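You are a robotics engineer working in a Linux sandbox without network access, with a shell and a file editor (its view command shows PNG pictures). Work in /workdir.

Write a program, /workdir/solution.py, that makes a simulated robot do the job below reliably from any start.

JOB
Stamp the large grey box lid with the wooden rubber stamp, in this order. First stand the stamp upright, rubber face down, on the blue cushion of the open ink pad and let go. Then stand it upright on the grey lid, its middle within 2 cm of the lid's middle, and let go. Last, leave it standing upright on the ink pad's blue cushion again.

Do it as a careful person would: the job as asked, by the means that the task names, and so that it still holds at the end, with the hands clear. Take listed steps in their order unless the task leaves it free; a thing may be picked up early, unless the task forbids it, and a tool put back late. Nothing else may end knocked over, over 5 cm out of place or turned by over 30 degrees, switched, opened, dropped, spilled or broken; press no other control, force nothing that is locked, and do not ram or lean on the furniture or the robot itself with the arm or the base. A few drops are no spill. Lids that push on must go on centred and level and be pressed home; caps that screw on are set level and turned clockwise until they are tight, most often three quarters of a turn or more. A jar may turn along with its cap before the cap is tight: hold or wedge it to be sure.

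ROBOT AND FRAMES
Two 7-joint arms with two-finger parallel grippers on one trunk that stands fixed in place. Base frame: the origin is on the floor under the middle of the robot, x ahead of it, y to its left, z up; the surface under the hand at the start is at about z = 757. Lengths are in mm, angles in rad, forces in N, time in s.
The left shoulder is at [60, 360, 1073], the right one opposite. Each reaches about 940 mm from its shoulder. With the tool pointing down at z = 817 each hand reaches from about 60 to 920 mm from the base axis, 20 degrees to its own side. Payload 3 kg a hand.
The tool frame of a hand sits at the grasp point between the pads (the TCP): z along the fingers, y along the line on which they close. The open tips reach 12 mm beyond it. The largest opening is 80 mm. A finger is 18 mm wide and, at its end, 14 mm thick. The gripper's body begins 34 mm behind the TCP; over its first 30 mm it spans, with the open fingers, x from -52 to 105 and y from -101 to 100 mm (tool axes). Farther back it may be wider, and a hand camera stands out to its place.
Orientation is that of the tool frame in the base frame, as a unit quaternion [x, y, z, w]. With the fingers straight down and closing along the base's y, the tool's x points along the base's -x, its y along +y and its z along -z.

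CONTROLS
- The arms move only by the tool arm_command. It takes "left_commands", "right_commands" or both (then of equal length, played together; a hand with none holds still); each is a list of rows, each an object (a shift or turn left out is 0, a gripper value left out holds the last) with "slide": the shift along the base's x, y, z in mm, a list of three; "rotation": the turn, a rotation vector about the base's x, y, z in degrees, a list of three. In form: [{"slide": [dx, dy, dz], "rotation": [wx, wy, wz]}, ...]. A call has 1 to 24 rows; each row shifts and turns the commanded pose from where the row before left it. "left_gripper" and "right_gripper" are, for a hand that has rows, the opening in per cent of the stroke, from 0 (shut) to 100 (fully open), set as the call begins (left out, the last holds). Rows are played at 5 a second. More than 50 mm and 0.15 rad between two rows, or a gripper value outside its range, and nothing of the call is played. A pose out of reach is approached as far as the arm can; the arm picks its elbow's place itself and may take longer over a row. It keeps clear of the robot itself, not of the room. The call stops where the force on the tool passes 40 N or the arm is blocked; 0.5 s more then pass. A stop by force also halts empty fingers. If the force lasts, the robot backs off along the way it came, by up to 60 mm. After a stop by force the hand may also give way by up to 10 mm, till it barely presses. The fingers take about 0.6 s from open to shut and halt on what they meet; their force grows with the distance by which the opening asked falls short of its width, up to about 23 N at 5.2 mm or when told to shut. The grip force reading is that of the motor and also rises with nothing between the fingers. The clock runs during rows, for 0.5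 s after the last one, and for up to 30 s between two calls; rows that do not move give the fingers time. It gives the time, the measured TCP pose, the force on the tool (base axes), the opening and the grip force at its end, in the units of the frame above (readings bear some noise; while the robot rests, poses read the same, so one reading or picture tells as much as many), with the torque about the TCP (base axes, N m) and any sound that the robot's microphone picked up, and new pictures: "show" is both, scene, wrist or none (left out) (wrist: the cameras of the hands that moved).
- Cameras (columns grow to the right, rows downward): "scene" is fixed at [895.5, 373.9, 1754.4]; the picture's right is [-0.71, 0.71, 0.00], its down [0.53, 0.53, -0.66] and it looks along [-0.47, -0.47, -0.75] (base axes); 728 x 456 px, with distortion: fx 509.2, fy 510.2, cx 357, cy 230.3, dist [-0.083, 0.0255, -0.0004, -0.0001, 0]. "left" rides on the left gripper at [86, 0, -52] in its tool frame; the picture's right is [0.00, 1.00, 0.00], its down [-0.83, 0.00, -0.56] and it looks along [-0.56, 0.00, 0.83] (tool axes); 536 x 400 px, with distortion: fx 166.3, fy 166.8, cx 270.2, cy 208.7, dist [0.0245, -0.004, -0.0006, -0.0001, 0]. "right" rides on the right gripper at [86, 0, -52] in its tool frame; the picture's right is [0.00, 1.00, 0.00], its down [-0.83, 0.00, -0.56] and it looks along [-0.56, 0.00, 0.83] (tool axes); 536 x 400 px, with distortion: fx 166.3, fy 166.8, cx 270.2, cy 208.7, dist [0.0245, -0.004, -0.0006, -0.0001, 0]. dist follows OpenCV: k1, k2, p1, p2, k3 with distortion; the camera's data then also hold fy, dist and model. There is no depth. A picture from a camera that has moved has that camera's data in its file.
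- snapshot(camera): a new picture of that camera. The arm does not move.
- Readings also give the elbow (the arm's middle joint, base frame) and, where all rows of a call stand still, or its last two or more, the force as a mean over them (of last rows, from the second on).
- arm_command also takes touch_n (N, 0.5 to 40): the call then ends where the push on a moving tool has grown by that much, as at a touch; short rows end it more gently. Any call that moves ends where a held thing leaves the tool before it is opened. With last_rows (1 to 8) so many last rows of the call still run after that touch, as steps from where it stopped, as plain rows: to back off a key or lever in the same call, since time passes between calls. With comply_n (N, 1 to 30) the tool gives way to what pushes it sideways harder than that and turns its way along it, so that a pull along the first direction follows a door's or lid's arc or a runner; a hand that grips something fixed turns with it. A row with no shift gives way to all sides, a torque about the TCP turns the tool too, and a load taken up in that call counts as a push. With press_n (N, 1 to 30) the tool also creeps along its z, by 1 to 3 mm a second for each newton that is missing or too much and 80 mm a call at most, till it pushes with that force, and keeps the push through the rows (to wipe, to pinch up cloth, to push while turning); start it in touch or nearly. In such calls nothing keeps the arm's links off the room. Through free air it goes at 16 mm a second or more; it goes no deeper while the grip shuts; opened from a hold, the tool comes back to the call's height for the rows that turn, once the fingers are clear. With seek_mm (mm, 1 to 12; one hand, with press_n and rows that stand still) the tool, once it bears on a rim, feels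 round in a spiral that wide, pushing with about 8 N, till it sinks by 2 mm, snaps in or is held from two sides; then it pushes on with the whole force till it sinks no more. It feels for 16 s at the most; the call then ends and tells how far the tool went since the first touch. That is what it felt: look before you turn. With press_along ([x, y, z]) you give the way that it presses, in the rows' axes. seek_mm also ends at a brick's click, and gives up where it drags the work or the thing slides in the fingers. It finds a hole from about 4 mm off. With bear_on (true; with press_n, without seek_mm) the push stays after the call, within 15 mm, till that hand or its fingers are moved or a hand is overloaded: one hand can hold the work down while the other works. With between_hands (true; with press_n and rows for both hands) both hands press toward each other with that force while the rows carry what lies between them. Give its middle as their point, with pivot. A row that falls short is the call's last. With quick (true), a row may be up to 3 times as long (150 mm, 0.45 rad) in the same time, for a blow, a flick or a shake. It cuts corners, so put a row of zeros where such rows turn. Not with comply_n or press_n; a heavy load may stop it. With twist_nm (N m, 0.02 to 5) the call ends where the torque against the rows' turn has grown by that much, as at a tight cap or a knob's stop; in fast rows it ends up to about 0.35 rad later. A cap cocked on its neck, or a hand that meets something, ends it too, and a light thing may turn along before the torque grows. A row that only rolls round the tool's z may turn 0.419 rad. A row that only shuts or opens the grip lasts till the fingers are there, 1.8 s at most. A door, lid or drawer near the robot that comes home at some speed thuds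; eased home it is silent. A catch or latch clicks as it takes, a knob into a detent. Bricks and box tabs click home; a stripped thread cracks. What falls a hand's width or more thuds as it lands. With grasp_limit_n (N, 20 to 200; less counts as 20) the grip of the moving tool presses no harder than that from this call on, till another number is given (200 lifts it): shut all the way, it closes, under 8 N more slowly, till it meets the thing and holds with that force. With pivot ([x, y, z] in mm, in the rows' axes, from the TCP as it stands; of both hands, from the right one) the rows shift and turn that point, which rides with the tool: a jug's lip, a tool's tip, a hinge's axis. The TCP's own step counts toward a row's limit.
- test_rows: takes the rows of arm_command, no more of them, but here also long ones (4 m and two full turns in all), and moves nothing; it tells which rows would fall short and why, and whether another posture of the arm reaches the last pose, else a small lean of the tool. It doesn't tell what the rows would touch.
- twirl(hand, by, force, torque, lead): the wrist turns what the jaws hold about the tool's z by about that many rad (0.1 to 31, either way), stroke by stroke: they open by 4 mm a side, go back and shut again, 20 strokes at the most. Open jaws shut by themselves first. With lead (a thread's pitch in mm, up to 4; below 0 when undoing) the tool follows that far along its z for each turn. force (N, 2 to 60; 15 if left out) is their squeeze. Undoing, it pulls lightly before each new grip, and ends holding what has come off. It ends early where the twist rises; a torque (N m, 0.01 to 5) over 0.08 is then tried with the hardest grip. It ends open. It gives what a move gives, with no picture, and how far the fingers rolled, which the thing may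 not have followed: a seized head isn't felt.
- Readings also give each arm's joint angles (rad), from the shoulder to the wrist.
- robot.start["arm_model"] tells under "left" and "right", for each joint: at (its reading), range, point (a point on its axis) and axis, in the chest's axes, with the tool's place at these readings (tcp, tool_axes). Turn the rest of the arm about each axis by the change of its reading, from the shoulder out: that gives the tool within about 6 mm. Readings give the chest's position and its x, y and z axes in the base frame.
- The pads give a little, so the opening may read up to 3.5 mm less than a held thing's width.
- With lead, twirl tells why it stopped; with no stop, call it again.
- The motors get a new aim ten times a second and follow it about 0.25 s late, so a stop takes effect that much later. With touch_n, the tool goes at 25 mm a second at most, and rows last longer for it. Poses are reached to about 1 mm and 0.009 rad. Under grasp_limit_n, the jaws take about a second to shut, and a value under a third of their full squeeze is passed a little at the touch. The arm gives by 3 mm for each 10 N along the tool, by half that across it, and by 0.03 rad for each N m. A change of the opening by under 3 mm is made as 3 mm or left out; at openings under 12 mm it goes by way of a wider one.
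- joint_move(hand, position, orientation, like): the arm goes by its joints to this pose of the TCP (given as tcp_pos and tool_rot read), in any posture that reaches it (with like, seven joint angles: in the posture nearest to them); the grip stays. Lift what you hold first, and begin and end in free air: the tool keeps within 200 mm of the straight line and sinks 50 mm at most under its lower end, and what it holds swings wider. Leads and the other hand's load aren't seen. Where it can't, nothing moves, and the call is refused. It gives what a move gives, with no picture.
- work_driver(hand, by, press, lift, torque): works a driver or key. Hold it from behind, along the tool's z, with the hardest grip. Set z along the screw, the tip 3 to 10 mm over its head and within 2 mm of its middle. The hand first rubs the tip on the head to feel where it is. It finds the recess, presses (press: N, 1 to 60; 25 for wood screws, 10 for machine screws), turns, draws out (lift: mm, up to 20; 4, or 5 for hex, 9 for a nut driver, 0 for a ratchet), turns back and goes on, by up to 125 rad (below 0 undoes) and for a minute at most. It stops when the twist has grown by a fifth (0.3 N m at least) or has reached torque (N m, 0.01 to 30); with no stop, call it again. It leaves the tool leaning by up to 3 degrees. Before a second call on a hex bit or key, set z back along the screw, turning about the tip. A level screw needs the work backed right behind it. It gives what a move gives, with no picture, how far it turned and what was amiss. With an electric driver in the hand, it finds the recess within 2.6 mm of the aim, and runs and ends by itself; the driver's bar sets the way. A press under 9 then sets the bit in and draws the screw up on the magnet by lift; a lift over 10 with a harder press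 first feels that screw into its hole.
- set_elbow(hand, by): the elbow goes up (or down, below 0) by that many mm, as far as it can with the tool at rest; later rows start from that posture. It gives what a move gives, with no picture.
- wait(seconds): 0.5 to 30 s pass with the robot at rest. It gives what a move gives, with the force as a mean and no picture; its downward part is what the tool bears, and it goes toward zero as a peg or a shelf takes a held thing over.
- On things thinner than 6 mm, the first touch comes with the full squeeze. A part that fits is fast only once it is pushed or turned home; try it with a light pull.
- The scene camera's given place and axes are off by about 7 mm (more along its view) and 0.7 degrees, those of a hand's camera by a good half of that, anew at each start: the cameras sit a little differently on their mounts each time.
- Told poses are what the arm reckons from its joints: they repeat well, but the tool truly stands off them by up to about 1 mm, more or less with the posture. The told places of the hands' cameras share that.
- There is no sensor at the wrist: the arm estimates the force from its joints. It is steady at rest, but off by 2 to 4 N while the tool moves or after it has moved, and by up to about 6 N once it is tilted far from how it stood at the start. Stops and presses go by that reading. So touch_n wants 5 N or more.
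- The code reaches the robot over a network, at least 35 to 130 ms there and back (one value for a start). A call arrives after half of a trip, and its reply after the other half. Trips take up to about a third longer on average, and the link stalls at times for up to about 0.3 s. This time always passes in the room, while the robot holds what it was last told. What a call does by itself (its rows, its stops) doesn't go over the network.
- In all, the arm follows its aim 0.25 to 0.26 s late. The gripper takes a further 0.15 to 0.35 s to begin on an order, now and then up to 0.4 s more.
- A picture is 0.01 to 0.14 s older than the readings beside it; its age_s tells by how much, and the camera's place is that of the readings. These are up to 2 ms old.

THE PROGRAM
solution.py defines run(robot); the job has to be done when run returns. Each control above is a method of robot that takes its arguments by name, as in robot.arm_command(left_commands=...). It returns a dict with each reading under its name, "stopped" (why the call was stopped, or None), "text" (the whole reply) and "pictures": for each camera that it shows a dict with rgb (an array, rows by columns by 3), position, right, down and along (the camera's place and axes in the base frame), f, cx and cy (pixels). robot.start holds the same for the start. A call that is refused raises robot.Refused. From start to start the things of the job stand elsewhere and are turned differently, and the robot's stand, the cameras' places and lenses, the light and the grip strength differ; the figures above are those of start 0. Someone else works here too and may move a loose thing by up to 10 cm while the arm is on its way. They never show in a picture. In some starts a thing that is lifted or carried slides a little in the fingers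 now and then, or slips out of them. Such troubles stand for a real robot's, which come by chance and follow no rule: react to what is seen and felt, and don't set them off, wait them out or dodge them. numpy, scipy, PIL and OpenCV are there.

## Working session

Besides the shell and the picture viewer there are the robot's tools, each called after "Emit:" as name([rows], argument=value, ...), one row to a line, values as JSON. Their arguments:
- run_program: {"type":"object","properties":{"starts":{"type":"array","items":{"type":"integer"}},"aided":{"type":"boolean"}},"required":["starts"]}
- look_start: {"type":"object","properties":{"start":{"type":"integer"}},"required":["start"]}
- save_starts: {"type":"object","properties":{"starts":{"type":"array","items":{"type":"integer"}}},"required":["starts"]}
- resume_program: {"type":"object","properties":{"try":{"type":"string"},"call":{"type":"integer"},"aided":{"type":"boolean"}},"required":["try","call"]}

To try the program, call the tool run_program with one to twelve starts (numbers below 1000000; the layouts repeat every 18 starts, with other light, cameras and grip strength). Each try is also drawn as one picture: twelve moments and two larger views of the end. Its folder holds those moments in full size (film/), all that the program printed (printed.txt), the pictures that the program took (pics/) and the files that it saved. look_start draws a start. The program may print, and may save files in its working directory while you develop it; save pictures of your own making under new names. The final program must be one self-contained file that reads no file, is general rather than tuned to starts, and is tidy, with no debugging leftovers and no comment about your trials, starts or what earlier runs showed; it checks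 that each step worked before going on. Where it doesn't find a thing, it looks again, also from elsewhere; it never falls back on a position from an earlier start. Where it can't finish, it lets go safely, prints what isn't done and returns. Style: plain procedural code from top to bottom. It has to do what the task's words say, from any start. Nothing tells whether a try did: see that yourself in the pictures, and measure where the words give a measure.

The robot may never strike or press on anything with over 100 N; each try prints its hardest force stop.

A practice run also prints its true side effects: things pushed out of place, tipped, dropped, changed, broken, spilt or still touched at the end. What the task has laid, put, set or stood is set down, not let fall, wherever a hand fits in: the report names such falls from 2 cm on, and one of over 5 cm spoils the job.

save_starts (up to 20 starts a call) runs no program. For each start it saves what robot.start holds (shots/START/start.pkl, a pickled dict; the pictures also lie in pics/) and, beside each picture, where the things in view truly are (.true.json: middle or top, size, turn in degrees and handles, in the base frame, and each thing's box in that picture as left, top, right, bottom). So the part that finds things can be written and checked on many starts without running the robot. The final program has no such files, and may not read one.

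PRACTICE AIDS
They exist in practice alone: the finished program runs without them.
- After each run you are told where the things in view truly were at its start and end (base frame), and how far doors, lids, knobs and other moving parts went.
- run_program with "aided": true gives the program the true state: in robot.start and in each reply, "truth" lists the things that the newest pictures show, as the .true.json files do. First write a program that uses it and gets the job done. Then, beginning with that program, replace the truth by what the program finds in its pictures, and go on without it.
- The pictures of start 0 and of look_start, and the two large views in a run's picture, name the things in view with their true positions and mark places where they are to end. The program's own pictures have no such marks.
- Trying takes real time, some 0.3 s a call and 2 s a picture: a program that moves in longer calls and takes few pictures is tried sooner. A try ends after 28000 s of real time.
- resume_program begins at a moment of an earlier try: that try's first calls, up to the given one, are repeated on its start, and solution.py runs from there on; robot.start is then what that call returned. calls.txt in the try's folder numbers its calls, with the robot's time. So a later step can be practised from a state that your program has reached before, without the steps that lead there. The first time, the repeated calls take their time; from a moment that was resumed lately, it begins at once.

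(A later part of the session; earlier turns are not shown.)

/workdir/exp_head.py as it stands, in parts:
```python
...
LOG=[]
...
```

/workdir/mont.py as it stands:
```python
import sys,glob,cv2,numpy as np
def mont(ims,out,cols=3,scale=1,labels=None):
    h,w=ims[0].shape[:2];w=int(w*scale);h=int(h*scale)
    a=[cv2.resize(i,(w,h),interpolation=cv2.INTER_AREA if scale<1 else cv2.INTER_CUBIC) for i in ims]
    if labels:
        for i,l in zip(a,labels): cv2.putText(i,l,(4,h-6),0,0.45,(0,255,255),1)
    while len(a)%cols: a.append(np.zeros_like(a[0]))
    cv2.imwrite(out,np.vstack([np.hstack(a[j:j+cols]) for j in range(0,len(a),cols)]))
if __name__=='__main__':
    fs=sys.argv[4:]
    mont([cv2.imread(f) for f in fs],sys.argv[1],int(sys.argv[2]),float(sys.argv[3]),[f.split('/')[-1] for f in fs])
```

View /workdir/pics/a.png

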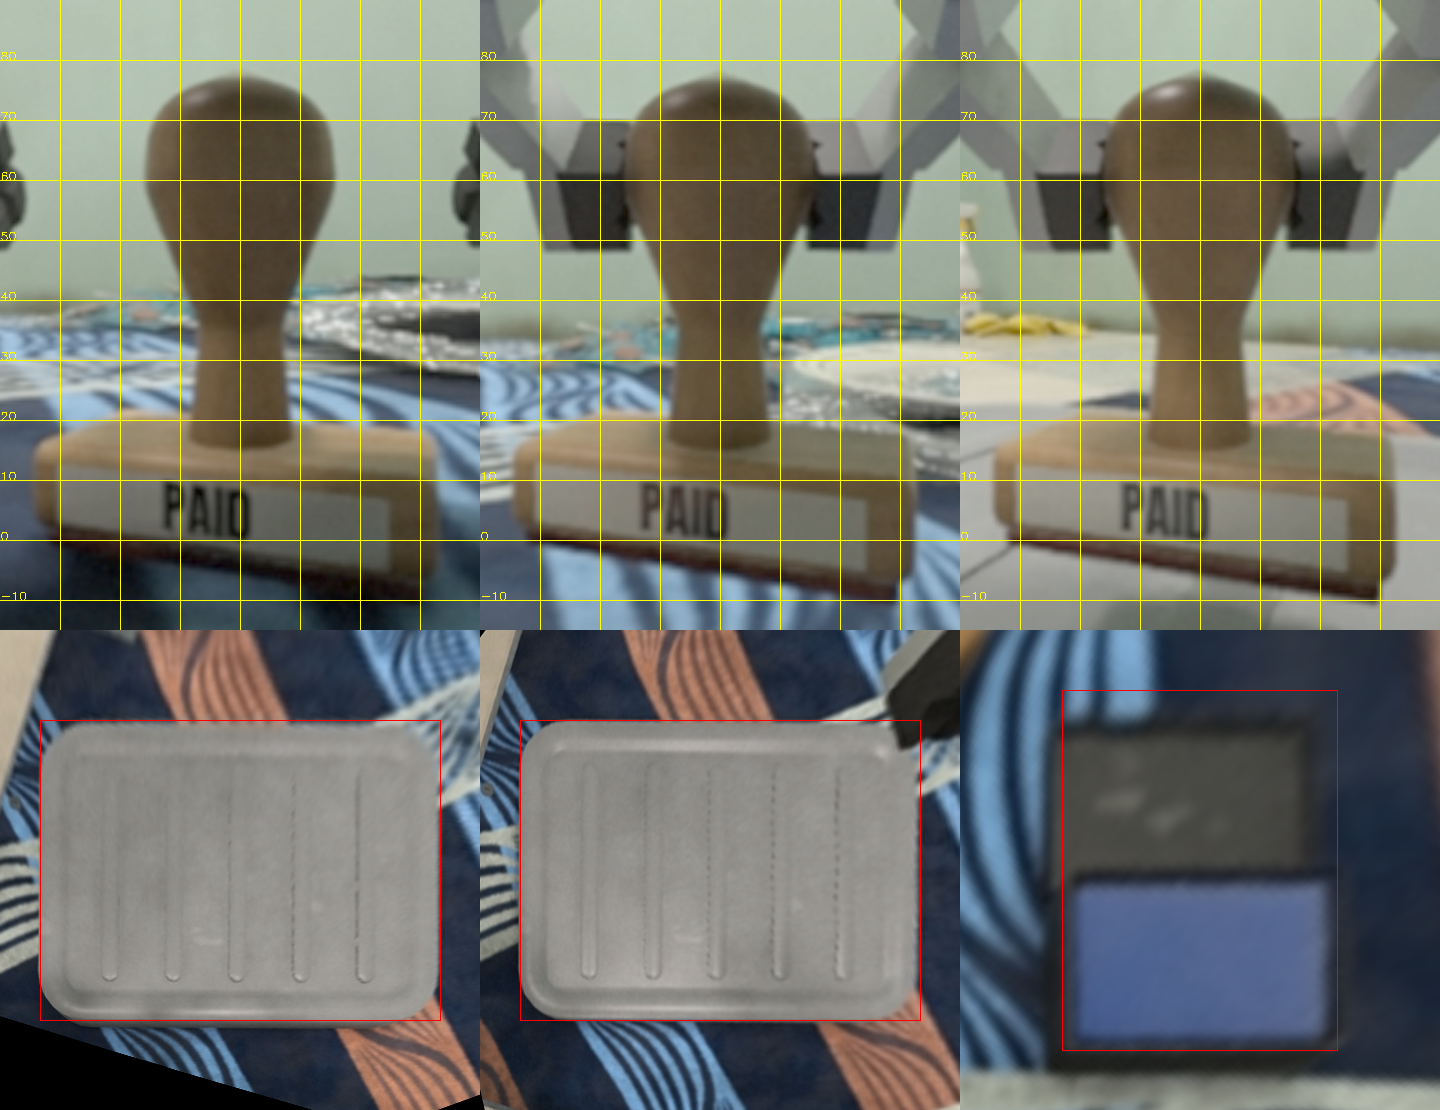

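View /workdir/pics/b.png

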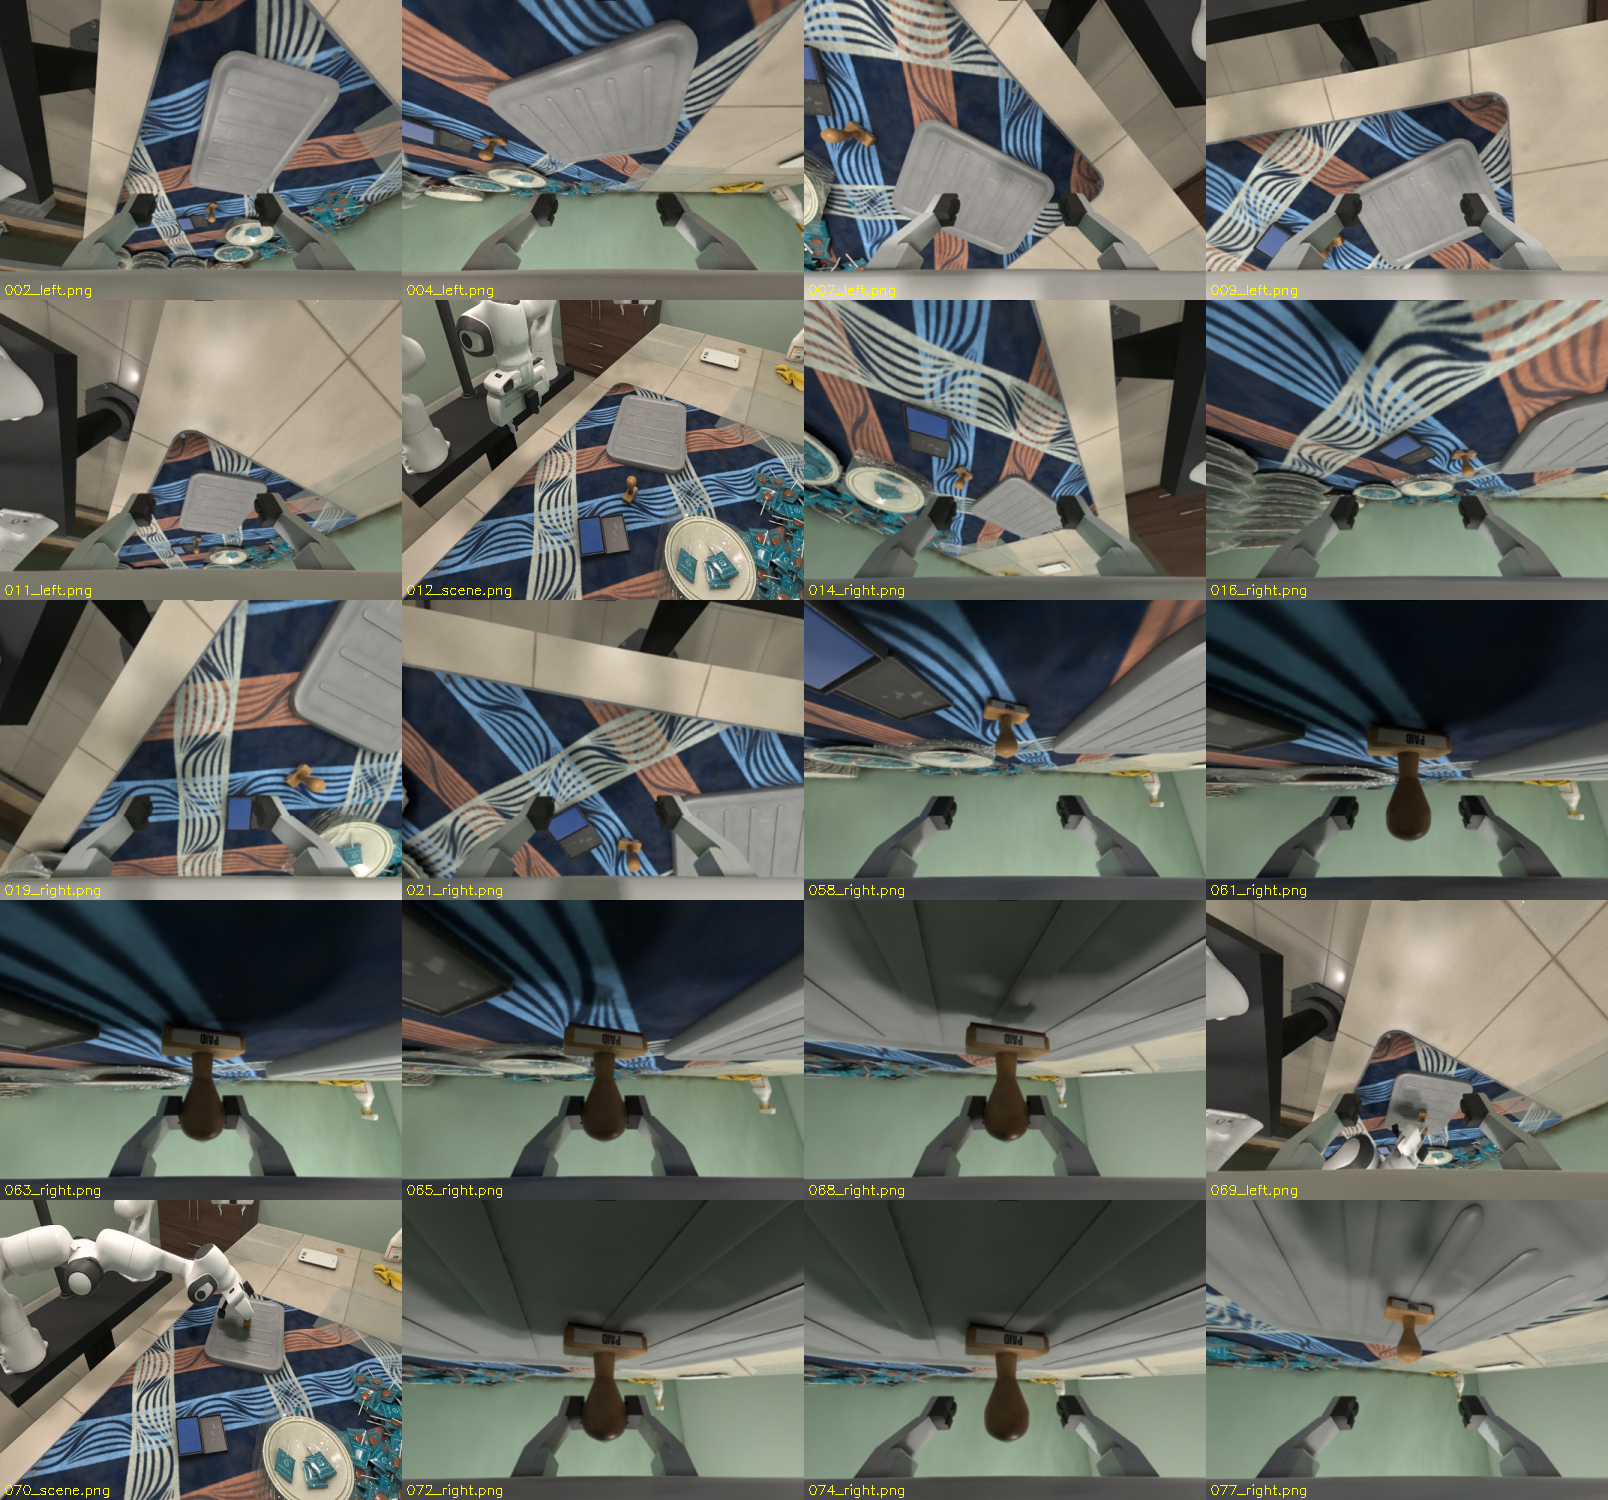

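```bash
cd /workdir; cat > solution.py <<'E'
import numpy as np, pickle
from scipy.spatial.transform import Rotation as Rot
DOWN=Rot.from_quat([0,1,0,0])
SIDE={'left':1,'right':-1}
SH={'left':np.array([60,360,1073.]),'right':np.array([60,-360,1073.])}
PARK={'left':[430,620,1090,-60,20,0],'right':[400,-640,1110,55,20,0]}
S={};LOG=[]
def rot(p): return Rot.from_euler('ZYX',[p[3],-p[4],p[5]],degrees=True)*DOWN
def radial(h,p): return np.degrees(np.arctan2(p[1]-SH[h][1],p[0]-SH[h][0]))
def wrap(a,per=360): return (a+per/2)%per-per/2
def pose_of(h,pos,R):
    az,l,s=(R*DOWN.inv()).as_euler('ZYX',degrees=True);mid=radial(h,pos)-45*SIDE[h]
    return np.r_[pos,mid+wrap(az-mid),-l,s]
def cur(h): return pose_of(h,S['r'][h+'_tcp_pos'],Rot.from_quat(S['r'][h+'_tool_rot']))
def rows(a,b,step=45,n=None):
    a,b=np.array(a,float),np.array(b,float)
    n=n or max(1,int(np.ceil(max(np.linalg.norm(b[:3]-a[:3])/step,np.abs(b[3:]-a[3:]).sum()/8))))
    P=np.linspace(a,b,n+1)
    return [{'slide':(q[:3]-p[:3]).tolist(),'rotation':(rot(q)*rot(p).inv()).as_rotvec(degrees=True).tolist()} for p,q in zip(P,P[1:])]
def note(r,tag):
    for t in r.get('truth',[]):
        k={'rubber stamp':'stamp','box lid':'lid'}.get(t['name'],'pad' if 'top' in t else None)
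        if k:
            v=(t.get('centre',t.get('top')),t['yaw'],t.get('tilt'))
            if k in S and (k!='stamp' or not S.get('held')) and np.linalg.norm(np.array(v[0])-S[k].get('centre',S[k].get('top')))>3: print('MOVED',k,tag,S[k].get('centre',S[k].get('top')),S[k]['yaw'],v,S['r']['right_tcp_pos'],S['r']['left_tcp_pos'],S['r']['clock'])
            S[k]=t
            if k=='stamp' and S.get('held'):
                h=S['held'];o=Rot.from_quat(S['r'][h+'_tool_rot']).inv().apply(np.array(t['handles'][0])-S['r'][h+'_tcp_pos'])
                if np.linalg.norm(o)>2.5 or t['tilt']>2: print('SLID',tag,o.round(1),v,S['r'][h+'_grip_width'],S['r']['clock'])
def go(robot,h,p,step=45,**k):
    R=rows(cur(h),p,step)
    for i in range(0,len(R),24):
        S['r']=robot.arm_command(**{h+'_commands':R[i:i+24]},**k);note(S['r'],'go')
        if S['r']['stopped']:
            if 'touch_n' not in k: print('STOP',S['r']['stopped'],S['r'][h+'_tcp_pos'],[l for l in S['r']['text'].split('\n') if 'sound' in l or 'hear' in l])
            return False
    if np.linalg.norm(cur(h)[:3]-p[:3])>4: print('SHORT',cur(h).round(),np.round(p))
    return True
def grip(robot,h,v):
    S['r']=robot.arm_command(**{h+'_commands':[{}],h+'_gripper':v});note(S['r'],'grip')
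def snap(robot,c,tag):
    r=robot.snapshot(camera=c);note(r,tag)
    LOG.append((tag,c,r['pictures'][c],{k:S[k] for k in('stamp','pad','lid')},{k:v for k,v in S['r'].items() if k not in('pictures','truth')},r['truth']))
def stretch(h,p):
    z=rot(p).apply([0,0,1]);q=p[:3]-207*z
    out=q-SH[h];out/=np.linalg.norm(out);m=out-z*(out@z);m/=np.linalg.norm(m)
    return np.linalg.norm(q-88*m-SH[h])
def back(p,d): return np.r_[p[:3]-d*rot(p).apply([0,0,1]),p[3:]]
def atz(p,z): return np.r_[p[:2],z,p[3:]]
def transfer(robot,target):
    k=np.array(S['stamp']['handles'][0]);yaw=S['stamp']['yaw']
    T=lambda:np.r_[S['pad']['top'][:2],774+61] if target=='pad' else np.r_[S['lid']['centre'][:2],779+61]
    t=T();C=[]
    for h in SIDE:
        for lean in (0,10,20,28,36,44):
            for da in (0,-20,20,-40,40,-60,60):
                az=radial(h,k)+da
                for turn in ([wrap(S['pad']['yaw']-yaw,180)+d for d in(-180,0,180)] if target=='pad' else [radial(h,t)-az]):
                    a=np.r_[k,az,lean,0];b=np.r_[t,az+turn,lean,0];db=az+turn-radial(h,t)
                    st=max(stretch(h,a),stretch(h,b))
                    if st<721 and abs(db)<110: C.append((lean+(da**2+db**2)/500+max(0,st-680)*1.0+(5 if h!=S.get('hand','right') else 0),h,a,b,st))
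    C.sort(key=lambda c:c[0])
    for c,h,a,b,st in C[:12]:
        o='left' if h=='right' else 'right'
        if np.linalg.norm(cur(o)[:3]-PARK[o][:3])>10:
            go(robot,o,atz(cur(o),max(cur(o)[2],930)));go(robot,o,np.array(PARK[o],float))
        W=[cur(h),atz(back(a,90),930),back(a,90),a,atz(a,860),atz(b,860),b,back(b,90)]
        r=robot.test_rows(**{h+'_commands':sum([rows(p,q,n=3) for p,q in zip(W,W[1:])],[])})
        if 'every row' in r['text']: break
        print('rej',h,a.round(),b.round(),round(st),r['text'][:200])
    else:
        print('NOPLAN');return None
    print('plan',target,h,a.round(),b.round(),round(st));S['hand']=h
    go(robot,h,W[1]);go(robot,h,W[2]);snap(robot,h,'app90')
    for d in (35,0):
        if np.linalg.norm(k-S['stamp']['handles'][0])>4: go(robot,h,W[2]);go(robot,h,W[1]);return False
        go(robot,h,back(a,d),20);snap(robot,h,'app%d'%d)
    if np.linalg.norm(k-S['stamp']['handles'][0])>4: go(robot,h,W[2]);go(robot,h,W[1]);return False
    grip(robot,h,0);S['held']=h
    ok=go(robot,h,W[4],15);snap(robot,h,'lifted')
    ok=ok and go(robot,h,W[5],25);snap(robot,h,'hover');snap(robot,o,'hover');snap(robot,'scene','hover')
    if ok and np.linalg.norm(T()-t)>4:
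        b[:3]=T();ok=go(robot,h,atz(b,860),25)
    if ok: go(robot,h,atz(b,b[2]-10),2.5,touch_n=6)
    grip(robot,h,100);S['held']=None
    b=cur(h);go(robot,h,back(b,90),25);snap(robot,h,'back');go(robot,h,atz(back(b,90),max(930,cur(h)[2])))
    print('placed',ok,S['stamp']['centre'],S['stamp']['yaw'],S['stamp']['tilt'],T())
    if S['stamp']['tilt']>10:
        snap(robot,'scene','fallen')
        for da in (-50,0,50):
            k=np.array(S['stamp']['centre']);az=radial(h,k)+da
            go(robot,h,np.r_[k[:2]-60*np.array([np.cos(np.radians(az)),np.sin(np.radians(az))]),920,az,0,0]);snap(robot,h,'fallen')
        return None
    return ok
def run(robot):
    S['r']=robot.start;note(robot.start,'start')
    def both(L,R):
        n=max(len(rows(cur('left'),L)),len(rows(cur('right'),R)))
        S['r']=robot.arm_command(left_commands=rows(cur('left'),L,n=n),right_commands=rows(cur('right'),R,n=n));note(S['r'],'both')
        if S['r']['stopped']: print('STOP',S['r']['stopped'])
    both(atz(cur('left'),1080),atz(cur('right'),1080))
    for L,R in (([560,200,1080,0,0,0],[560,-250,1050,0,0,0]),([650,180,1060,45,5,0],[600,-220,1040,-45,5,0]),([540,220,1000,-15,25,0],[560,-260,970,10,25,0]),([600,330,1060,-70,5,0],[600,-370,1040,70,5,0])):
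        both(L,R);snap(robot,'left','cal');snap(robot,'right','cal')
    go(robot,'left',np.array(PARK['left'],float));snap(robot,'scene','cal')
    try:
        for target in ('pad','lid','pad'):
            for i in range(4):
                r=transfer(robot,target)
                if r is None: return
                if r: break
    finally: pickle.dump(LOG,open('log.pkl','wb'))
E
```

```text
(no output)
```

Emit:
run_program(starts=[0,1,2,3,4,5,6,7,8,9,10,11], aided=true)

```text
start 0: the program ran to its end; ended at 72 s after 75 calls; force stops 0; side effects: none; picture: runs/004_start0/film.png
truly, at the start (base frame, mm): rubber stamp middle [676.0, -395.0, 799.0], turned -90.0 degrees; ink pad top [535.0, -340.0, 774.0], turned 174.0 degrees; box lid middle [559.0, 117.0, 772.0], turned -37.0 degrees; lollipop gift pack middle [422.0, -858.0, 900.0], turned -5.0 degrees; lollipop gift pack middle [422.0, -855.0, 860.0], turned 180.0 degrees; lollipop gift pack middle [422.0, -851.0, 820.0], turned -10.0 degrees; lollipop gift pack middle [422.0, -850.0, 780.0], turned 180.0 degrees; wrapper scrap middle [950.0, -66.0, 760.0], its own corners [[943.0, -56.0, 760.0], [945.0, -78.0, 760.0], [956.0, -77.0, 760.0], [955.0, -55.0, 760.0]], 100% lying open; ink pad middle [532.0, -376.0, 768.0], turned 174.0 degrees; lollipop gift pack middle [692.0, -810.0, 980.0], turned 10.0 degrees
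truly, at the end (base frame, mm): rubber stamp middle [535.0, -340.0, 813.0], turned -6.0 degrees; ink pad top [535.0, -340.0, 774.0], turned 174.0 degrees; box lid middle [559.0, 117.0, 772.0], turned -37.0 degrees; ink pad middle [532.0, -376.0, 768.0], turned 174.0 degrees; empty spare bag middle [427.0, 883.0, 757.0]
plan pad right [ 676. -395.  821.  -43.    0.    0.] [ 535. -340.  835.   41.    0.    0.] 531
placed True [535.0, -339.0, 813.0] -6.0 0 [ 535. -340.  835.]
plan lid right [ 535. -339.  835.    3.    0.    0.] [559. 117. 840.  44.   0.   0.] 603
placed True [559.0, 117.0, 818.0] 35.0 0 [559. 117. 840.]
plan pad right [559. 117. 840.  44.   0.   0.] [ 535. -340.  835.    3.    0.    0.] 603
placed True [535.0, -340.0, 813.0] -6.0 0 [ 535. -340.  835.]

start 1: the program ran to its end; ended at 72 s after 75 calls; force stops 0; side effects: none; picture: runs/004_start1/film.png
truly, at the start (base frame, mm): rubber stamp middle [866.0, -79.0, 799.0], turned -90.0 degrees; ink pad top [479.0, -187.0, 774.0], turned 165.0 degrees; box lid middle [574.0, 63.0, 772.0], turned 169.0 degrees; ink pad middle [469.0, -222.0, 768.0], turned 165.0 degrees
truly, at the end (base frame, mm): rubber stamp middle [479.0, -187.0, 813.0], turned -15.0 degrees; ink pad top [479.0, -187.0, 774.0], turned 165.0 degrees; box lid middle [574.0, 63.0, 772.0], turned 169.0 degrees; ink pad middle [469.0, -222.0, 768.0], turned 165.0 degrees
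plan pad right [866. -79. 821.  -1.  36.   0.] [ 479. -187.  835.   74.   36.    0.] 679
placed True [477.0, -188.0, 813.0] -15.0 0 [ 479. -187.  835.]
plan lid right [ 477. -188.  835.   22.    0.    0.] [574.  63. 840.  39.   0.   0.] 578
placed True [573.0, 63.0, 818.0] 2.0 0 [574.  63. 840.]
plan pad right [573.  63. 840.  40.   0.   0.] [ 479. -187.  835.   23.    0.    0.] 577
placed True [479.0, -187.0, 813.0] -15.0 0 [ 479. -187.  835.]

start 2: the program ran to its end; ended at 77 s after 77 calls; force stops 0; side effects: none; picture: runs/004_start2/film.png
truly, at the start (base frame, mm): rubber stamp middle [647.0, -312.0, 799.0], turned -90.0 degrees; ink pad top [556.0, -161.0, 774.0], turned -18.0 degrees; box lid middle [640.0, 173.0, 772.0], turned -5.0 degrees; ink pad middle [567.0, -126.0, 768.0], turned -18.0 degrees
truly, at the end (base frame, mm): rubber stamp middle [557.0, -161.0, 813.0], turned -18.0 degrees; ink pad top [556.0, -161.0, 774.0], turned -18.0 degrees; box lid middle [640.0, 173.0, 772.0], turned -5.0 degrees; ink pad middle [567.0, -126.0, 768.0], turned -18.0 degrees; lollipop gift pack middle [472.0, -758.0, 900.0], turned -5.0 degrees; lollipop gift pack middle [472.0, -755.0, 860.0], turned 180.0 degrees; lollipop gift pack middle [472.0, -751.0, 820.0], turned -10.0 degrees; lollipop gift pack middle [472.0, -750.0, 780.0], turned 180.0 degrees; lollipop gift pack middle [742.0, -710.0, 980.0], turned 10.0 degrees; lollipop gift pack middle [742.0, -715.0, 940.0], turned 178.0 degrees; lollipop gift pack middle [742.0, -724.0, 900.0], turned 5.0 degrees; lollipop gift pack middle [742.0, -727.0, 860.0], turned -170.0 degrees; lollipop gift pack middle [734.0, -728.0, 820.0], turned 170.0 degrees
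plan pad right [ 647. -312.  821.  -15.    0.    0.] [ 556. -161.  835.   57.    0.    0.] 503
placed True [557.0, -162.0, 813.0] -18.0 0 [ 556. -161.  835.]
plan lid left [ 557. -162.  835.  -46.    0.    0.] [640. 173. 840. -18.   0.   0.] 634
placed True [641.0, 172.0, 818.0] 11.0 0 [640. 173. 840.]
plan pad left [641. 172. 840. -18.   0.   0.] [ 556. -161.  835.  -47.    0.    0.] 632
placed True [557.0, -161.0, 813.0] -18.0 0 [ 556. -161.  835.]

start 3: the program ran to its end; ended at 80 s after 77 calls; force stops 0; side effects: none; picture: runs/004_start3/film.png
truly, at the start (base frame, mm): rubber stamp middle [852.0, -233.0, 799.0], turned -90.0 degrees; ink pad top [749.0, -81.0, 774.0], turned -93.0 degrees; box lid middle [649.0, 256.0, 772.0], turned -121.0 degrees; lollipop gift pack middle [522.0, -808.0, 900.0], turned -5.0 degrees; lollipop gift pack middle [522.0, -805.0, 860.0], turned -180.0 degrees; lollipop gift pack middle [522.0, -801.0, 820.0], turned -10.0 degrees; lollipop gift pack middle [522.0, -800.0, 780.0], turned 180.0 degrees; lollipop gift pack middle [792.0, -760.0, 980.0], turned 10.0 degrees; lollipop gift pack middle [792.0, -765.0, 940.0], turned 178.0 degrees; lollipop gift pack middle [792.0, -774.0, 900.0], turned 5.0 degrees; lollipop gift pack middle [792.0, -777.0, 860.0], turned -170.0 degrees; lollipop gift pack middle [784.0, -778.0, 820.0], turned 170.0 degrees
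truly, at the end (base frame, mm): rubber stamp middle [749.0, -82.0, 813.0], turned -93.0 degrees; ink pad top [749.0, -81.0, 774.0], turned -93.0 degrees; box lid middle [649.0, 256.0, 772.0], turned -121.0 degrees; ink pad middle [785.0, -83.0, 768.0], turned -93.0 degrees; lollipop gift pack middle [522.0, -808.0, 900.0], turned -5.0 degrees; lollipop gift pack middle [522.0, -805.0, 860.0], turned -180.0 degrees; lollipop gift pack middle [522.0, -801.0, 820.0], turned -10.0 degrees; wrapper scrap middle [1050.0, -16.0, 760.0], its own corners [[1043.0, -6.0, 760.0], [1045.0, -28.0, 760.0], [1056.0, -27.0, 760.0], [1055.0, -5.0, 760.0]], 100% lying open; lollipop gift pack middle [522.0, -800.0, 780.0], turned 180.0 degrees; lollipop middle [1063.0, -186.0, 776.0], turned 97.0 degrees; part-filled clear bag middle [1090.0, -177.0, 782.0]; lollipop gift pack middle [792.0, -760.0, 980.0], turned 10.0 degrees; plate middle [1113.0, -171.0, 777.0], turned -90.0 degrees; lollipop gift pack middle [792.0, -765.0, 940.0], turned 178.0 degrees
plan pad right [ 852. -233.  821.    9.   10.    0.] [749. -81. 835.   6.  10.   0.] 682
placed True [749.0, -79.0, 813.0] -93.0 0 [749. -81. 835.]
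plan lid left [749. -79. 835. -33.  20.   0.] [649. 256. 840. -10.  20.   0.] 668
placed True [650.0, 256.0, 818.0] -71.0 0 [649. 256. 840.]
plan pad left [650. 256. 840. -10.  20.   0.] [749. -81. 835. -32.  20.   0.] 669
placed True [749.0, -82.0, 813.0] -93.0 0 [749. -81. 835.]

start 4: the program ran to its end; ended at 36 s after 41 calls; force stops 0; side effects: stamp tipped; picture: runs/004_start4/film.png
truly, at the start (base frame, mm): rubber stamp middle [655.0, -151.0, 799.0], turned -90.0 degrees; ink pad top [465.0, -414.0, 774.0], turned -160.0 degrees; box lid middle [603.0, 199.0, 772.0], turned -110.0 degrees; ink pad middle [477.0, -448.0, 768.0], turned -160.0 degrees; lollipop gift pack middle [692.0, -760.0, 980.0], turned 10.0 degrees; lollipop gift pack middle [692.0, -765.0, 940.0], turned 178.0 degrees; lollipop gift pack middle [692.0, -774.0, 900.0], turned 5.0 degrees; lollipop gift pack middle [422.0, -808.0, 900.0], turned -5.0 degrees; lollipop gift pack middle [422.0, -805.0, 860.0], turned -180.0 degrees; lollipop gift pack middle [692.0, -777.0, 860.0], turned -170.0 degrees; lollipop gift pack middle [422.0, -801.0, 820.0], turned -10.0 degrees; lollipop gift pack middle [684.0, -778.0, 820.0], turned 170.0 degrees
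truly, at the end (base frame, mm): rubber stamp middle [650.0, -250.0, 776.0], turned -116.0 degrees; ink pad top [465.0, -414.0, 774.0], turned -160.0 degrees; box lid middle [603.0, 199.0, 772.0], turned -110.0 degrees; ink pad middle [477.0, -448.0, 768.0], turned -160.0 degrees; lollipop middle [963.0, -186.0, 776.0], turned 97.0 degrees; part-filled clear bag middle [990.0, -177.0, 782.0]; plate middle [1013.0, -171.0, 777.0], turned -90.0 degrees
plan pad right [ 655. -151.  821.   39.    0.    0.] [ 465. -414.  835.  -31.    0.    0.] 545
SLID go [-95.9 -12.4  84.3] ([650.0, -250.0, 776.0], -116.0, 89) 0.0 25.0
STOP stopped in row 6 (right hand): the held thing left the tool; the commanded pose is now the measured one [573.0, -263.3, 859.9] []
SLID hover [-95.9 -12.4  84.3] ([650.0, -250.0, 776.0], -116.0, 89) 0.0 25.0
SLID hover [-95.9 -12.4  84.3] ([650.0, -250.0, 776.0], -116.0, 89) 0.0 25.0
SLID hover [-95.9 -12.4  84.3] ([650.0, -250.0, 776.0], -116.0, 89) 0.0 25.0
SLID grip [-96.  -12.4  84.3] ([650.0, -250.0, 776.0], -116.0, 89) 79.9 26.9
placed False [650.0, -250.0, 776.0] -116.0 89 [ 465. -414.  835.]

start 5: the program ran to its end; ended at 72 s after 77 calls; force stops 0; side effects: none; picture: runs/004_start5/film.png
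truly, at the start (base frame, mm): rubber stamp middle [584.0, -214.0, 799.0], turned -90.0 degrees; ink pad top [753.0, -351.0, 774.0], turned -14.0 degrees; box lid middle [631.0, 251.0, 772.0], turned 88.0 degrees; ink pad middle [762.0, -316.0, 768.0], turned -14.0 degrees
truly, at the end (base frame, mm): rubber stamp middle [753.0, -348.0, 813.0], turned 168.0 degrees; ink pad top [753.0, -351.0, 774.0], turned -14.0 degrees; box lid middle [631.0, 251.0, 772.0], turned 88.0 degrees; ink pad middle [762.0, -316.0, 768.0], turned -14.0 degrees; lollipop middle [1013.0, -186.0, 776.0], turned 97.0 degrees; part-filled clear bag middle [1040.0, -177.0, 782.0]; plate middle [1063.0, -171.0, 777.0], turned -90.0 degrees; lollipop gift pack middle [742.0, -774.0, 900.0], turned 5.0 degrees; lollipop gift pack middle [742.0, -777.0, 860.0], turned -170.0 degrees; lollipop middle [1081.0, -165.0, 769.0], turned 122.0 degrees; lollipop gift pack middle [734.0, -778.0, 820.0], turned 170.0 degrees
plan pad right [ 584. -214.  821.   56.    0.    0.] [ 753. -351.  835.  -48.    0.    0.] 606
placed True [752.0, -352.0, 813.0] 166.0 0 [ 753. -351.  835.]
plan lid right [ 752. -352.  835.    1.   20.    0.] [631. 251. 840.  47.  20.   0.] 686
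placed True [632.0, 252.0, 818.0] -147.0 0 [631. 251. 840.]
plan pad right [632. 252. 840.  47.  20.   0.] [ 753. -351.  835.   -0.   20.    0.] 688
placed True [753.0, -348.0, 813.0] 168.0 0 [ 753. -351.  835.]

start 6: the program ran to its end; ended at 79 s after 77 calls; force stops 0; side effects: none; picture: runs/004_start6/film.png
truly, at the start (base frame, mm): rubber stamp middle [904.0, -358.0, 799.0], turned -90.0 degrees; ink pad top [642.0, -248.0, 774.0], turned 110.0 degrees; box lid middle [758.0, 216.0, 772.0], turned -98.0 degrees; ink pad middle [608.0, -260.0, 768.0], turned 110.0 degrees
truly, at the end (base frame, mm): rubber stamp middle [642.0, -249.0, 813.0], turned -70.0 degrees; ink pad top [642.0, -248.0, 774.0], turned 110.0 degrees; box lid middle [758.0, 216.0, 772.0], turned -98.0 degrees; ink pad middle [608.0, -260.0, 768.0], turned 110.0 degrees; lollipop gift pack middle [522.0, -858.0, 900.0], turned -5.0 degrees; lollipop gift pack middle [522.0, -855.0, 860.0], turned 180.0 degrees; lollipop gift pack middle [522.0, -851.0, 820.0], turned -10.0 degrees; lollipop gift pack middle [522.0, -850.0, 780.0], turned 180.0 degrees; lollipop gift pack middle [792.0, -810.0, 980.0], turned 10.0 degrees
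plan pad right [ 904. -358.  821.    0.   28.    0.] [ 642. -248.  835.   20.   28.    0.] 678
placed True [642.0, -247.0, 813.0] -70.0 0 [ 642. -248.  835.]
plan lid left [ 642. -247.  835.  -46.   28.    0.] [758. 216. 840. -12.  28.   0.] 673
placed True [759.0, 215.0, 818.0] -36.0 0 [758. 216. 840.]
plan pad left [759. 215. 840. -12.  28.   0.] [ 642. -248.  835.  -46.   28.    0.] 674
placed True [642.0, -249.0, 813.0] -70.0 0 [ 642. -248.  835.]

start 7: the program ran to its end; ended at 76 s after 77 calls; force stops 0; side effects: none; picture: runs/004_start7/film.png
truly, at the start (base frame, mm): rubber stamp middle [682.0, -210.0, 799.0], turned -90.0 degrees; ink pad top [542.0, -117.0, 774.0], turned 22.0 degrees; box lid middle [704.0, 261.0, 772.0], turned 76.0 degrees; ink pad middle [529.0, -83.0, 768.0], turned 22.0 degrees
truly, at the end (base frame, mm): rubber stamp middle [542.0, -118.0, 813.0], turned -158.0 degrees; ink pad top [542.0, -117.0, 774.0], turned 22.0 degrees; box lid middle [704.0, 261.0, 772.0], turned 76.0 degrees; ink pad middle [529.0, -83.0, 768.0], turned 22.0 degrees; lollipop gift pack middle [472.0, -808.0, 900.0], turned -5.0 degrees; lollipop gift pack middle [472.0, -805.0, 860.0], turned -180.0 degrees; lollipop gift pack middle [472.0, -801.0, 820.0], turned -10.0 degrees; lollipop gift pack middle [472.0, -800.0, 780.0], turned 180.0 degrees; lollipop gift pack middle [742.0, -760.0, 980.0], turned 10.0 degrees; lollipop gift pack middle [742.0, -765.0, 940.0], turned 178.0 degrees; lollipop gift pack middle [742.0, -774.0, 900.0], turned 5.0 degrees; lollipop gift pack middle [742.0, -777.0, 860.0], turned -170.0 degrees
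plan pad right [ 682. -210.  821.   54.    0.    0.] [ 542. -117.  835.  -14.    0.    0.] 554
placed True [543.0, -116.0, 813.0] -158.0 0 [ 542. -117.  835.]
plan lid left [ 543. -116.  835.  -45.    0.    0.] [704. 261. 840.  -9.   0.   0.] 591
placed True [704.0, 259.0, 818.0] -123.0 0 [704. 261. 840.]
plan pad left [704. 259. 840.  -9.   0.   0.] [ 542. -117.  835.  -44.    0.    0.] 591
placed True [542.0, -118.0, 813.0] -158.0 0 [ 542. -117.  835.]

start 8: the program ran to its end; ended at 73 s after 75 calls; force stops 0; side effects: none; picture: runs/004_start8/film.png
truly, at the start (base frame, mm): rubber stamp middle [646.0, -298.0, 799.0], turned -90.0 degrees; ink pad top [424.0, -396.0, 774.0], turned -37.0 degrees; box lid middle [667.0, 74.0, 772.0], turned -99.0 degrees; ink pad middle [446.0, -367.0, 768.0], turned -37.0 degrees; lollipop gift pack middle [692.0, -710.0, 980.0], turned 10.0 degrees; lollipop gift pack middle [692.0, -715.0, 940.0], turned 178.0 degrees; lollipop gift pack middle [422.0, -758.0, 900.0], turned -5.0 degrees; lollipop gift pack middle [692.0, -724.0, 900.0], turned 5.0 degrees; lollipop gift pack middle [422.0, -755.0, 860.0], turned -180.0 degrees; wrapper scrap middle [950.0, 34.0, 760.0], its own corners [[943.0, 44.0, 760.0], [945.0, 22.0, 760.0], [956.0, 23.0, 760.0], [955.0, 45.0, 760.0]], 100% lying open; lollipop gift pack middle [422.0, -751.0, 820.0], turned -10.0 degrees; lollipop gift pack middle [692.0, -727.0, 860.0], turned -170.0 degrees; lollipop gift pack middle [684.0, -728.0, 820.0], turned 170.0 degrees; lollipop gift pack middle [422.0, -750.0, 780.0], turned 180.0 degrees; lollipop middle [963.0, -136.0, 776.0], turned 97.0 degrees; lollipop gift pack middle [678.0, -739.0, 780.0],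 turned 180.0 degrees
truly, at the end (base frame, mm): rubber stamp middle [424.0, -396.0, 813.0], turned -36.0 degrees; ink pad top [424.0, -396.0, 774.0], turned -37.0 degrees; box lid middle [667.0, 74.0, 772.0], turned -99.0 degrees; ink pad middle [446.0, -367.0, 768.0], turned -37.0 degrees; lollipop gift pack middle [422.0, -758.0, 900.0], turned -5.0 degrees; lollipop gift pack middle [422.0, -755.0, 860.0], turned -180.0 degrees; lollipop gift pack middle [422.0, -751.0, 820.0], turned -10.0 degrees; lollipop gift pack middle [422.0, -750.0, 780.0], turned 180.0 degrees; lollipop gift pack middle [692.0, -710.0, 980.0], turned 10.0 degrees; lollipop gift pack middle [692.0, -715.0, 940.0], turned 178.0 degrees; lollipop gift pack middle [692.0, -724.0, 900.0], turned 5.0 degrees; lollipop gift pack middle [692.0, -727.0, 860.0], turned -170.0 degrees; lollipop gift pack middle [684.0, -728.0, 820.0], turned 170.0 degrees
plan pad right [ 646. -298.  821.  -34.    0.    0.] [ 424. -396.  835.   19.    0.    0.] 503
SLID go [-0.5 -0.1  1.2] ([424.0, -395.0, 837.0], -40.0, 4) 29.8 27.9
SLID hover [-0.8  0.9  2.2] ([424.0, -394.0, 837.0], -40.0, 4) 29.8 27.9
SLID hover [-0.8  0.9  2.2] ([424.0, -394.0, 837.0], -40.0, 4) 29.8 27.9
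SLID hover [-0.8  0.9  2.2] ([424.0, -394.0, 837.0], -40.0, 4) 29.8 27.9
SLID go [-0.7  0.2  1. ] ([424.0, -395.0, 815.0], -40.0, 3) 29.9 31.2
SLID grip [-0.1  1.5  3.1] ([424.0, -395.0, 813.0], -41.0, 0) 80.1 32.6
placed True [424.0, -395.0, 813.0] -41.0 0 [ 424. -396.  835.]
plan lid right [ 424. -395.  835.   -5.    0.    0.] [667.  74. 840.  36.   0.   0.] 659
SLID go [-0.1  0.1  1.8] ([667.0, 72.0, 836.0], 5.0, 5) 29.6 47.4
SLID hover [0.8 0.7 1.8] ([666.0, 72.0, 836.0], 5.0, 5) 29.6 47.4
SLID hover [0.8 0.7 1.8] ([666.0, 72.0, 836.0], 5.0, 5) 29.6 47.4
SLID hover [0.8 0.7 1.8] ([666.0, 72.0, 836.0], 5.0, 5) 29.6 47.4
SLID go [0.2 0.1 1.9] ([667.0, 72.0, 820.0], 5.0, 5) 29.6 50.2
SLID grip [ 1.6 -3.6  4. ] ([668.0, 70.0, 818.0], 5.0, 0) 80.1 52.2
placed True [668.0, 70.0, 818.0] 5.0 0 [667.  74. 840.]
plan pad right [668.  70. 840.  35.   0.   0.] [ 424. -396.  835.   -7.    0.    0.] 657
SLID go [-0.1  0.5  3.8] ([668.0, 71.0, 834.0], 5.0, 0) 31.5 61.5
SLID lifted [-0.1  0.5  4.8] ([668.0, 71.0, 833.0], 6.0, 0) 31.5 61.5
SLID go [-0.3  0.2  4.7] ([424.0, -395.0, 833.0], -36.0, 0) 30.1 66.6
SLID hover [-0.3  0.2  4.7] ([424.0, -395.0, 833.0], -36.0, 0) 30.1 66.6
SLID hover [-0.3  0.2  4.7] ([424.0, -395.0, 833.0], -36.0, 0) 30.1 66.6
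SLID hover [-0.3  0.2  4.7] ([424.0, -395.0, 833.0], -36.0, 0) 30.1 66.6
SLID go [-0.7  0.7  4.4] ([425.0, -396.0, 813.0], -36.0, 0) 30.1 69.5
SLID grip [-0.5  0.6  4.6] ([424.0, -396.0, 813.0], -36.0, 0) 80.1 71.1
placed True [424.0, -396.0, 813.0] -36.0 0 [ 424. -396.  835.]

start 9: the program ran to its end; ended at 71 s after 75 calls; force stops 0; side effects: none; picture: runs/004_start9/film.png
truly, at the start (base frame, mm): rubber stamp middle [734.0, -356.0, 799.0], turned -90.0 degrees; ink pad top [639.0, -232.0, 774.0], turned -5.0 degrees; box lid middle [673.0, 69.0, 772.0], turned -178.0 degrees; lollipop gift pack middle [472.0, -858.0, 900.0], turned -5.0 degrees; lollipop gift pack middle [472.0, -855.0, 860.0], turned 180.0 degrees; lollipop gift pack middle [472.0, -851.0, 820.0], turned -10.0 degrees; lollipop gift pack middle [472.0, -850.0, 780.0], turned 180.0 degrees; ink pad middle [642.0, -196.0, 768.0], turned -5.0 degrees
truly, at the end (base frame, mm): rubber stamp middle [639.0, -232.0, 813.0], turned -5.0 degrees; ink pad top [639.0, -232.0, 774.0], turned -5.0 degrees; box lid middle [673.0, 69.0, 772.0], turned -178.0 degrees; ink pad middle [642.0, -196.0, 768.0], turned -5.0 degrees; lollipop middle [1013.0, -237.0, 776.0], turned 97.0 degrees; empty spare bag middle [477.0, 883.0, 757.0]; part-filled clear bag middle [1040.0, -227.0, 782.0]; wrapper scrap middle [1000.0, -66.0, 760.0], its own corners [[993.0, -56.0, 760.0], [995.0, -78.0, 760.0], [1006.0, -77.0, 760.0], [1005.0, -55.0, 760.0]], 100% lying open
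plan pad right [ 734. -356.  821.  -40.    0.    0.] [ 639. -232.  835.   45.    0.    0.] 588
placed True [638.0, -233.0, 813.0] -5.0 0 [ 639. -232.  835.]
plan lid right [ 638. -233.  835.   12.    0.    0.] [673.  69. 840.  35.   0.   0.] 661
placed True [673.0, 69.0, 818.0] 18.0 0 [673.  69. 840.]
plan pad right [673.  69. 840.  35.   0.   0.] [ 639. -232.  835.   12.    0.    0.] 661
placed True [639.0, -232.0, 813.0] -5.0 0 [ 639. -232.  835.]

start 10: the program ran to its end; ended at 73 s after 77 calls; force stops 0; side effects: none; picture: runs/004_start10/film.png
truly, at the start (base frame, mm): rubber stamp middle [601.0, -262.0, 799.0], turned -90.0 degrees; ink pad top [513.0, -76.0, 774.0], turned -35.0 degrees; box lid middle [560.0, 241.0, 772.0], turned 177.0 degrees; ink pad middle [534.0, -46.0, 768.0], turned -35.0 degrees
truly, at the end (base frame, mm): rubber stamp middle [513.0, -76.0, 813.0], turned -36.0 degrees; ink pad top [513.0, -76.0, 774.0], turned -35.0 degrees; box lid middle [560.0, 241.0, 772.0], turned 177.0 degrees; ink pad middle [534.0, -46.0, 768.0], turned -35.0 degrees; lollipop gift pack middle [422.0, -808.0, 900.0], turned -5.0 degrees; lollipop gift pack middle [422.0, -805.0, 860.0], turned 180.0 degrees; lollipop gift pack middle [422.0, -801.0, 820.0], turned -10.0 degrees; lollipop gift pack middle [692.0, -760.0, 980.0], turned 10.0 degrees; lollipop gift pack middle [692.0, -765.0, 940.0], turned 178.0 degrees; lollipop gift pack middle [422.0, -800.0, 780.0], turned 180.0 degrees; lollipop gift pack middle [692.0, -774.0, 900.0], turned 5.0 degrees; lollipop gift pack middle [692.0, -777.0, 860.0], turned -170.0 degrees; lollipop gift pack middle [684.0, -778.0, 820.0], turned 170.0 degrees
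plan pad right [ 601. -262.  821.  -10.    0.    0.] [513. -76. 835.  45.   0.   0.] 464
placed True [513.0, -77.0, 813.0] -35.0 0 [513. -76. 835.]
plan lid left [513. -77. 835. -44.   0.   0.] [560. 241. 840. -13.   0.   0.] 542
placed True [561.0, 242.0, 818.0] -4.0 0 [560. 241. 840.]
plan pad left [561. 242. 840. -13.   0.   0.] [513. -76. 835. -44.   0.   0.] 542
placed True [513.0, -76.0, 813.0] -36.0 0 [513. -76. 835.]

start 11: the program ran to its end; ended at 73 s after 77 calls; force stops 0; side effects: none; picture: runs/004_start11/film.png
truly, at the start (base frame, mm): rubber stamp middle [826.0, -205.0, 799.0], turned -90.0 degrees; ink pad top [543.0, -373.0, 774.0], turned -116.0 degrees; box lid middle [514.0, 247.0, 772.0], turned 101.0 degrees; ink pad middle [576.0, -389.0, 768.0], turned -116.0 degrees; lollipop gift pack middle [692.0, -760.0, 980.0], turned 10.0 degrees; lollipop gift pack middle [692.0, -765.0, 940.0], turned 178.0 degrees; lollipop gift pack middle [692.0, -774.0, 900.0], turned 5.0 degrees; lollipop gift pack middle [692.0, -777.0, 860.0], turned -170.0 degrees
truly, at the end (base frame, mm): rubber stamp middle [543.0, -373.0, 813.0], turned -117.0 degrees; ink pad top [543.0, -373.0, 774.0], turned -116.0 degrees; box lid middle [514.0, 247.0, 772.0], turned 101.0 degrees; ink pad middle [576.0, -389.0, 768.0], turned -116.0 degrees; lollipop gift pack middle [692.0, -760.0, 980.0], turned 10.0 degrees; lollipop gift pack middle [692.0, -765.0, 940.0], turned 178.0 degrees; lollipop gift pack middle [692.0, -774.0, 900.0], turned 5.0 degrees; lollipop gift pack middle [692.0, -777.0, 860.0], turned -170.0 degrees; lollipop gift pack middle [684.0, -778.0, 820.0], turned 170.0 degrees; lollipop gift pack middle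 [422.0, -808.0, 900.0], turned -5.0 degrees
plan pad right [ 826. -205.  821.   11.   10.    0.] [ 543. -373.  835.  -15.   10.    0.] 662
placed True [543.0, -374.0, 813.0] -116.0 0 [ 543. -373.  835.]
plan lid right [ 543. -374.  835.   -2.    0.    0.] [514. 247. 840.  53.   0.   0.] 671
placed True [514.0, 247.0, 818.0] -61.0 0 [514. 247. 840.]
plan pad right [514. 247. 840.  53.   0.   0.] [ 543. -373.  835.   -2.    0.    0.] 671
placed True [543.0, -373.0, 813.0] -117.0 0 [ 543. -373.  835.]
```

```bash
df -h /workdir | tail -1; du -sh /workdir/runs
```

```text
/dev/vda        252G  1.9G   80G   3% /
512M	/workdir/runs
```

```bash
cd /workdir; python3 - <<'E'
s=open('solution.py').read()
s=s.replace("S={};LOG=[]","S={};LOG=[]\nimport builtins\ndef print(*a): builtins.print(*a,file=open('out.txt','a'))")
open('solution.py','w').write(s)
E
cp solution.py aided1.py; cd runs/004_start4/pics; python3 ../../../mont.py /workdir/pics/b.png 4 0.75 $(ls *.png | grep -v ^000 | head -9) $(ls *.png | tail -7)
```

```text
(no output)
```

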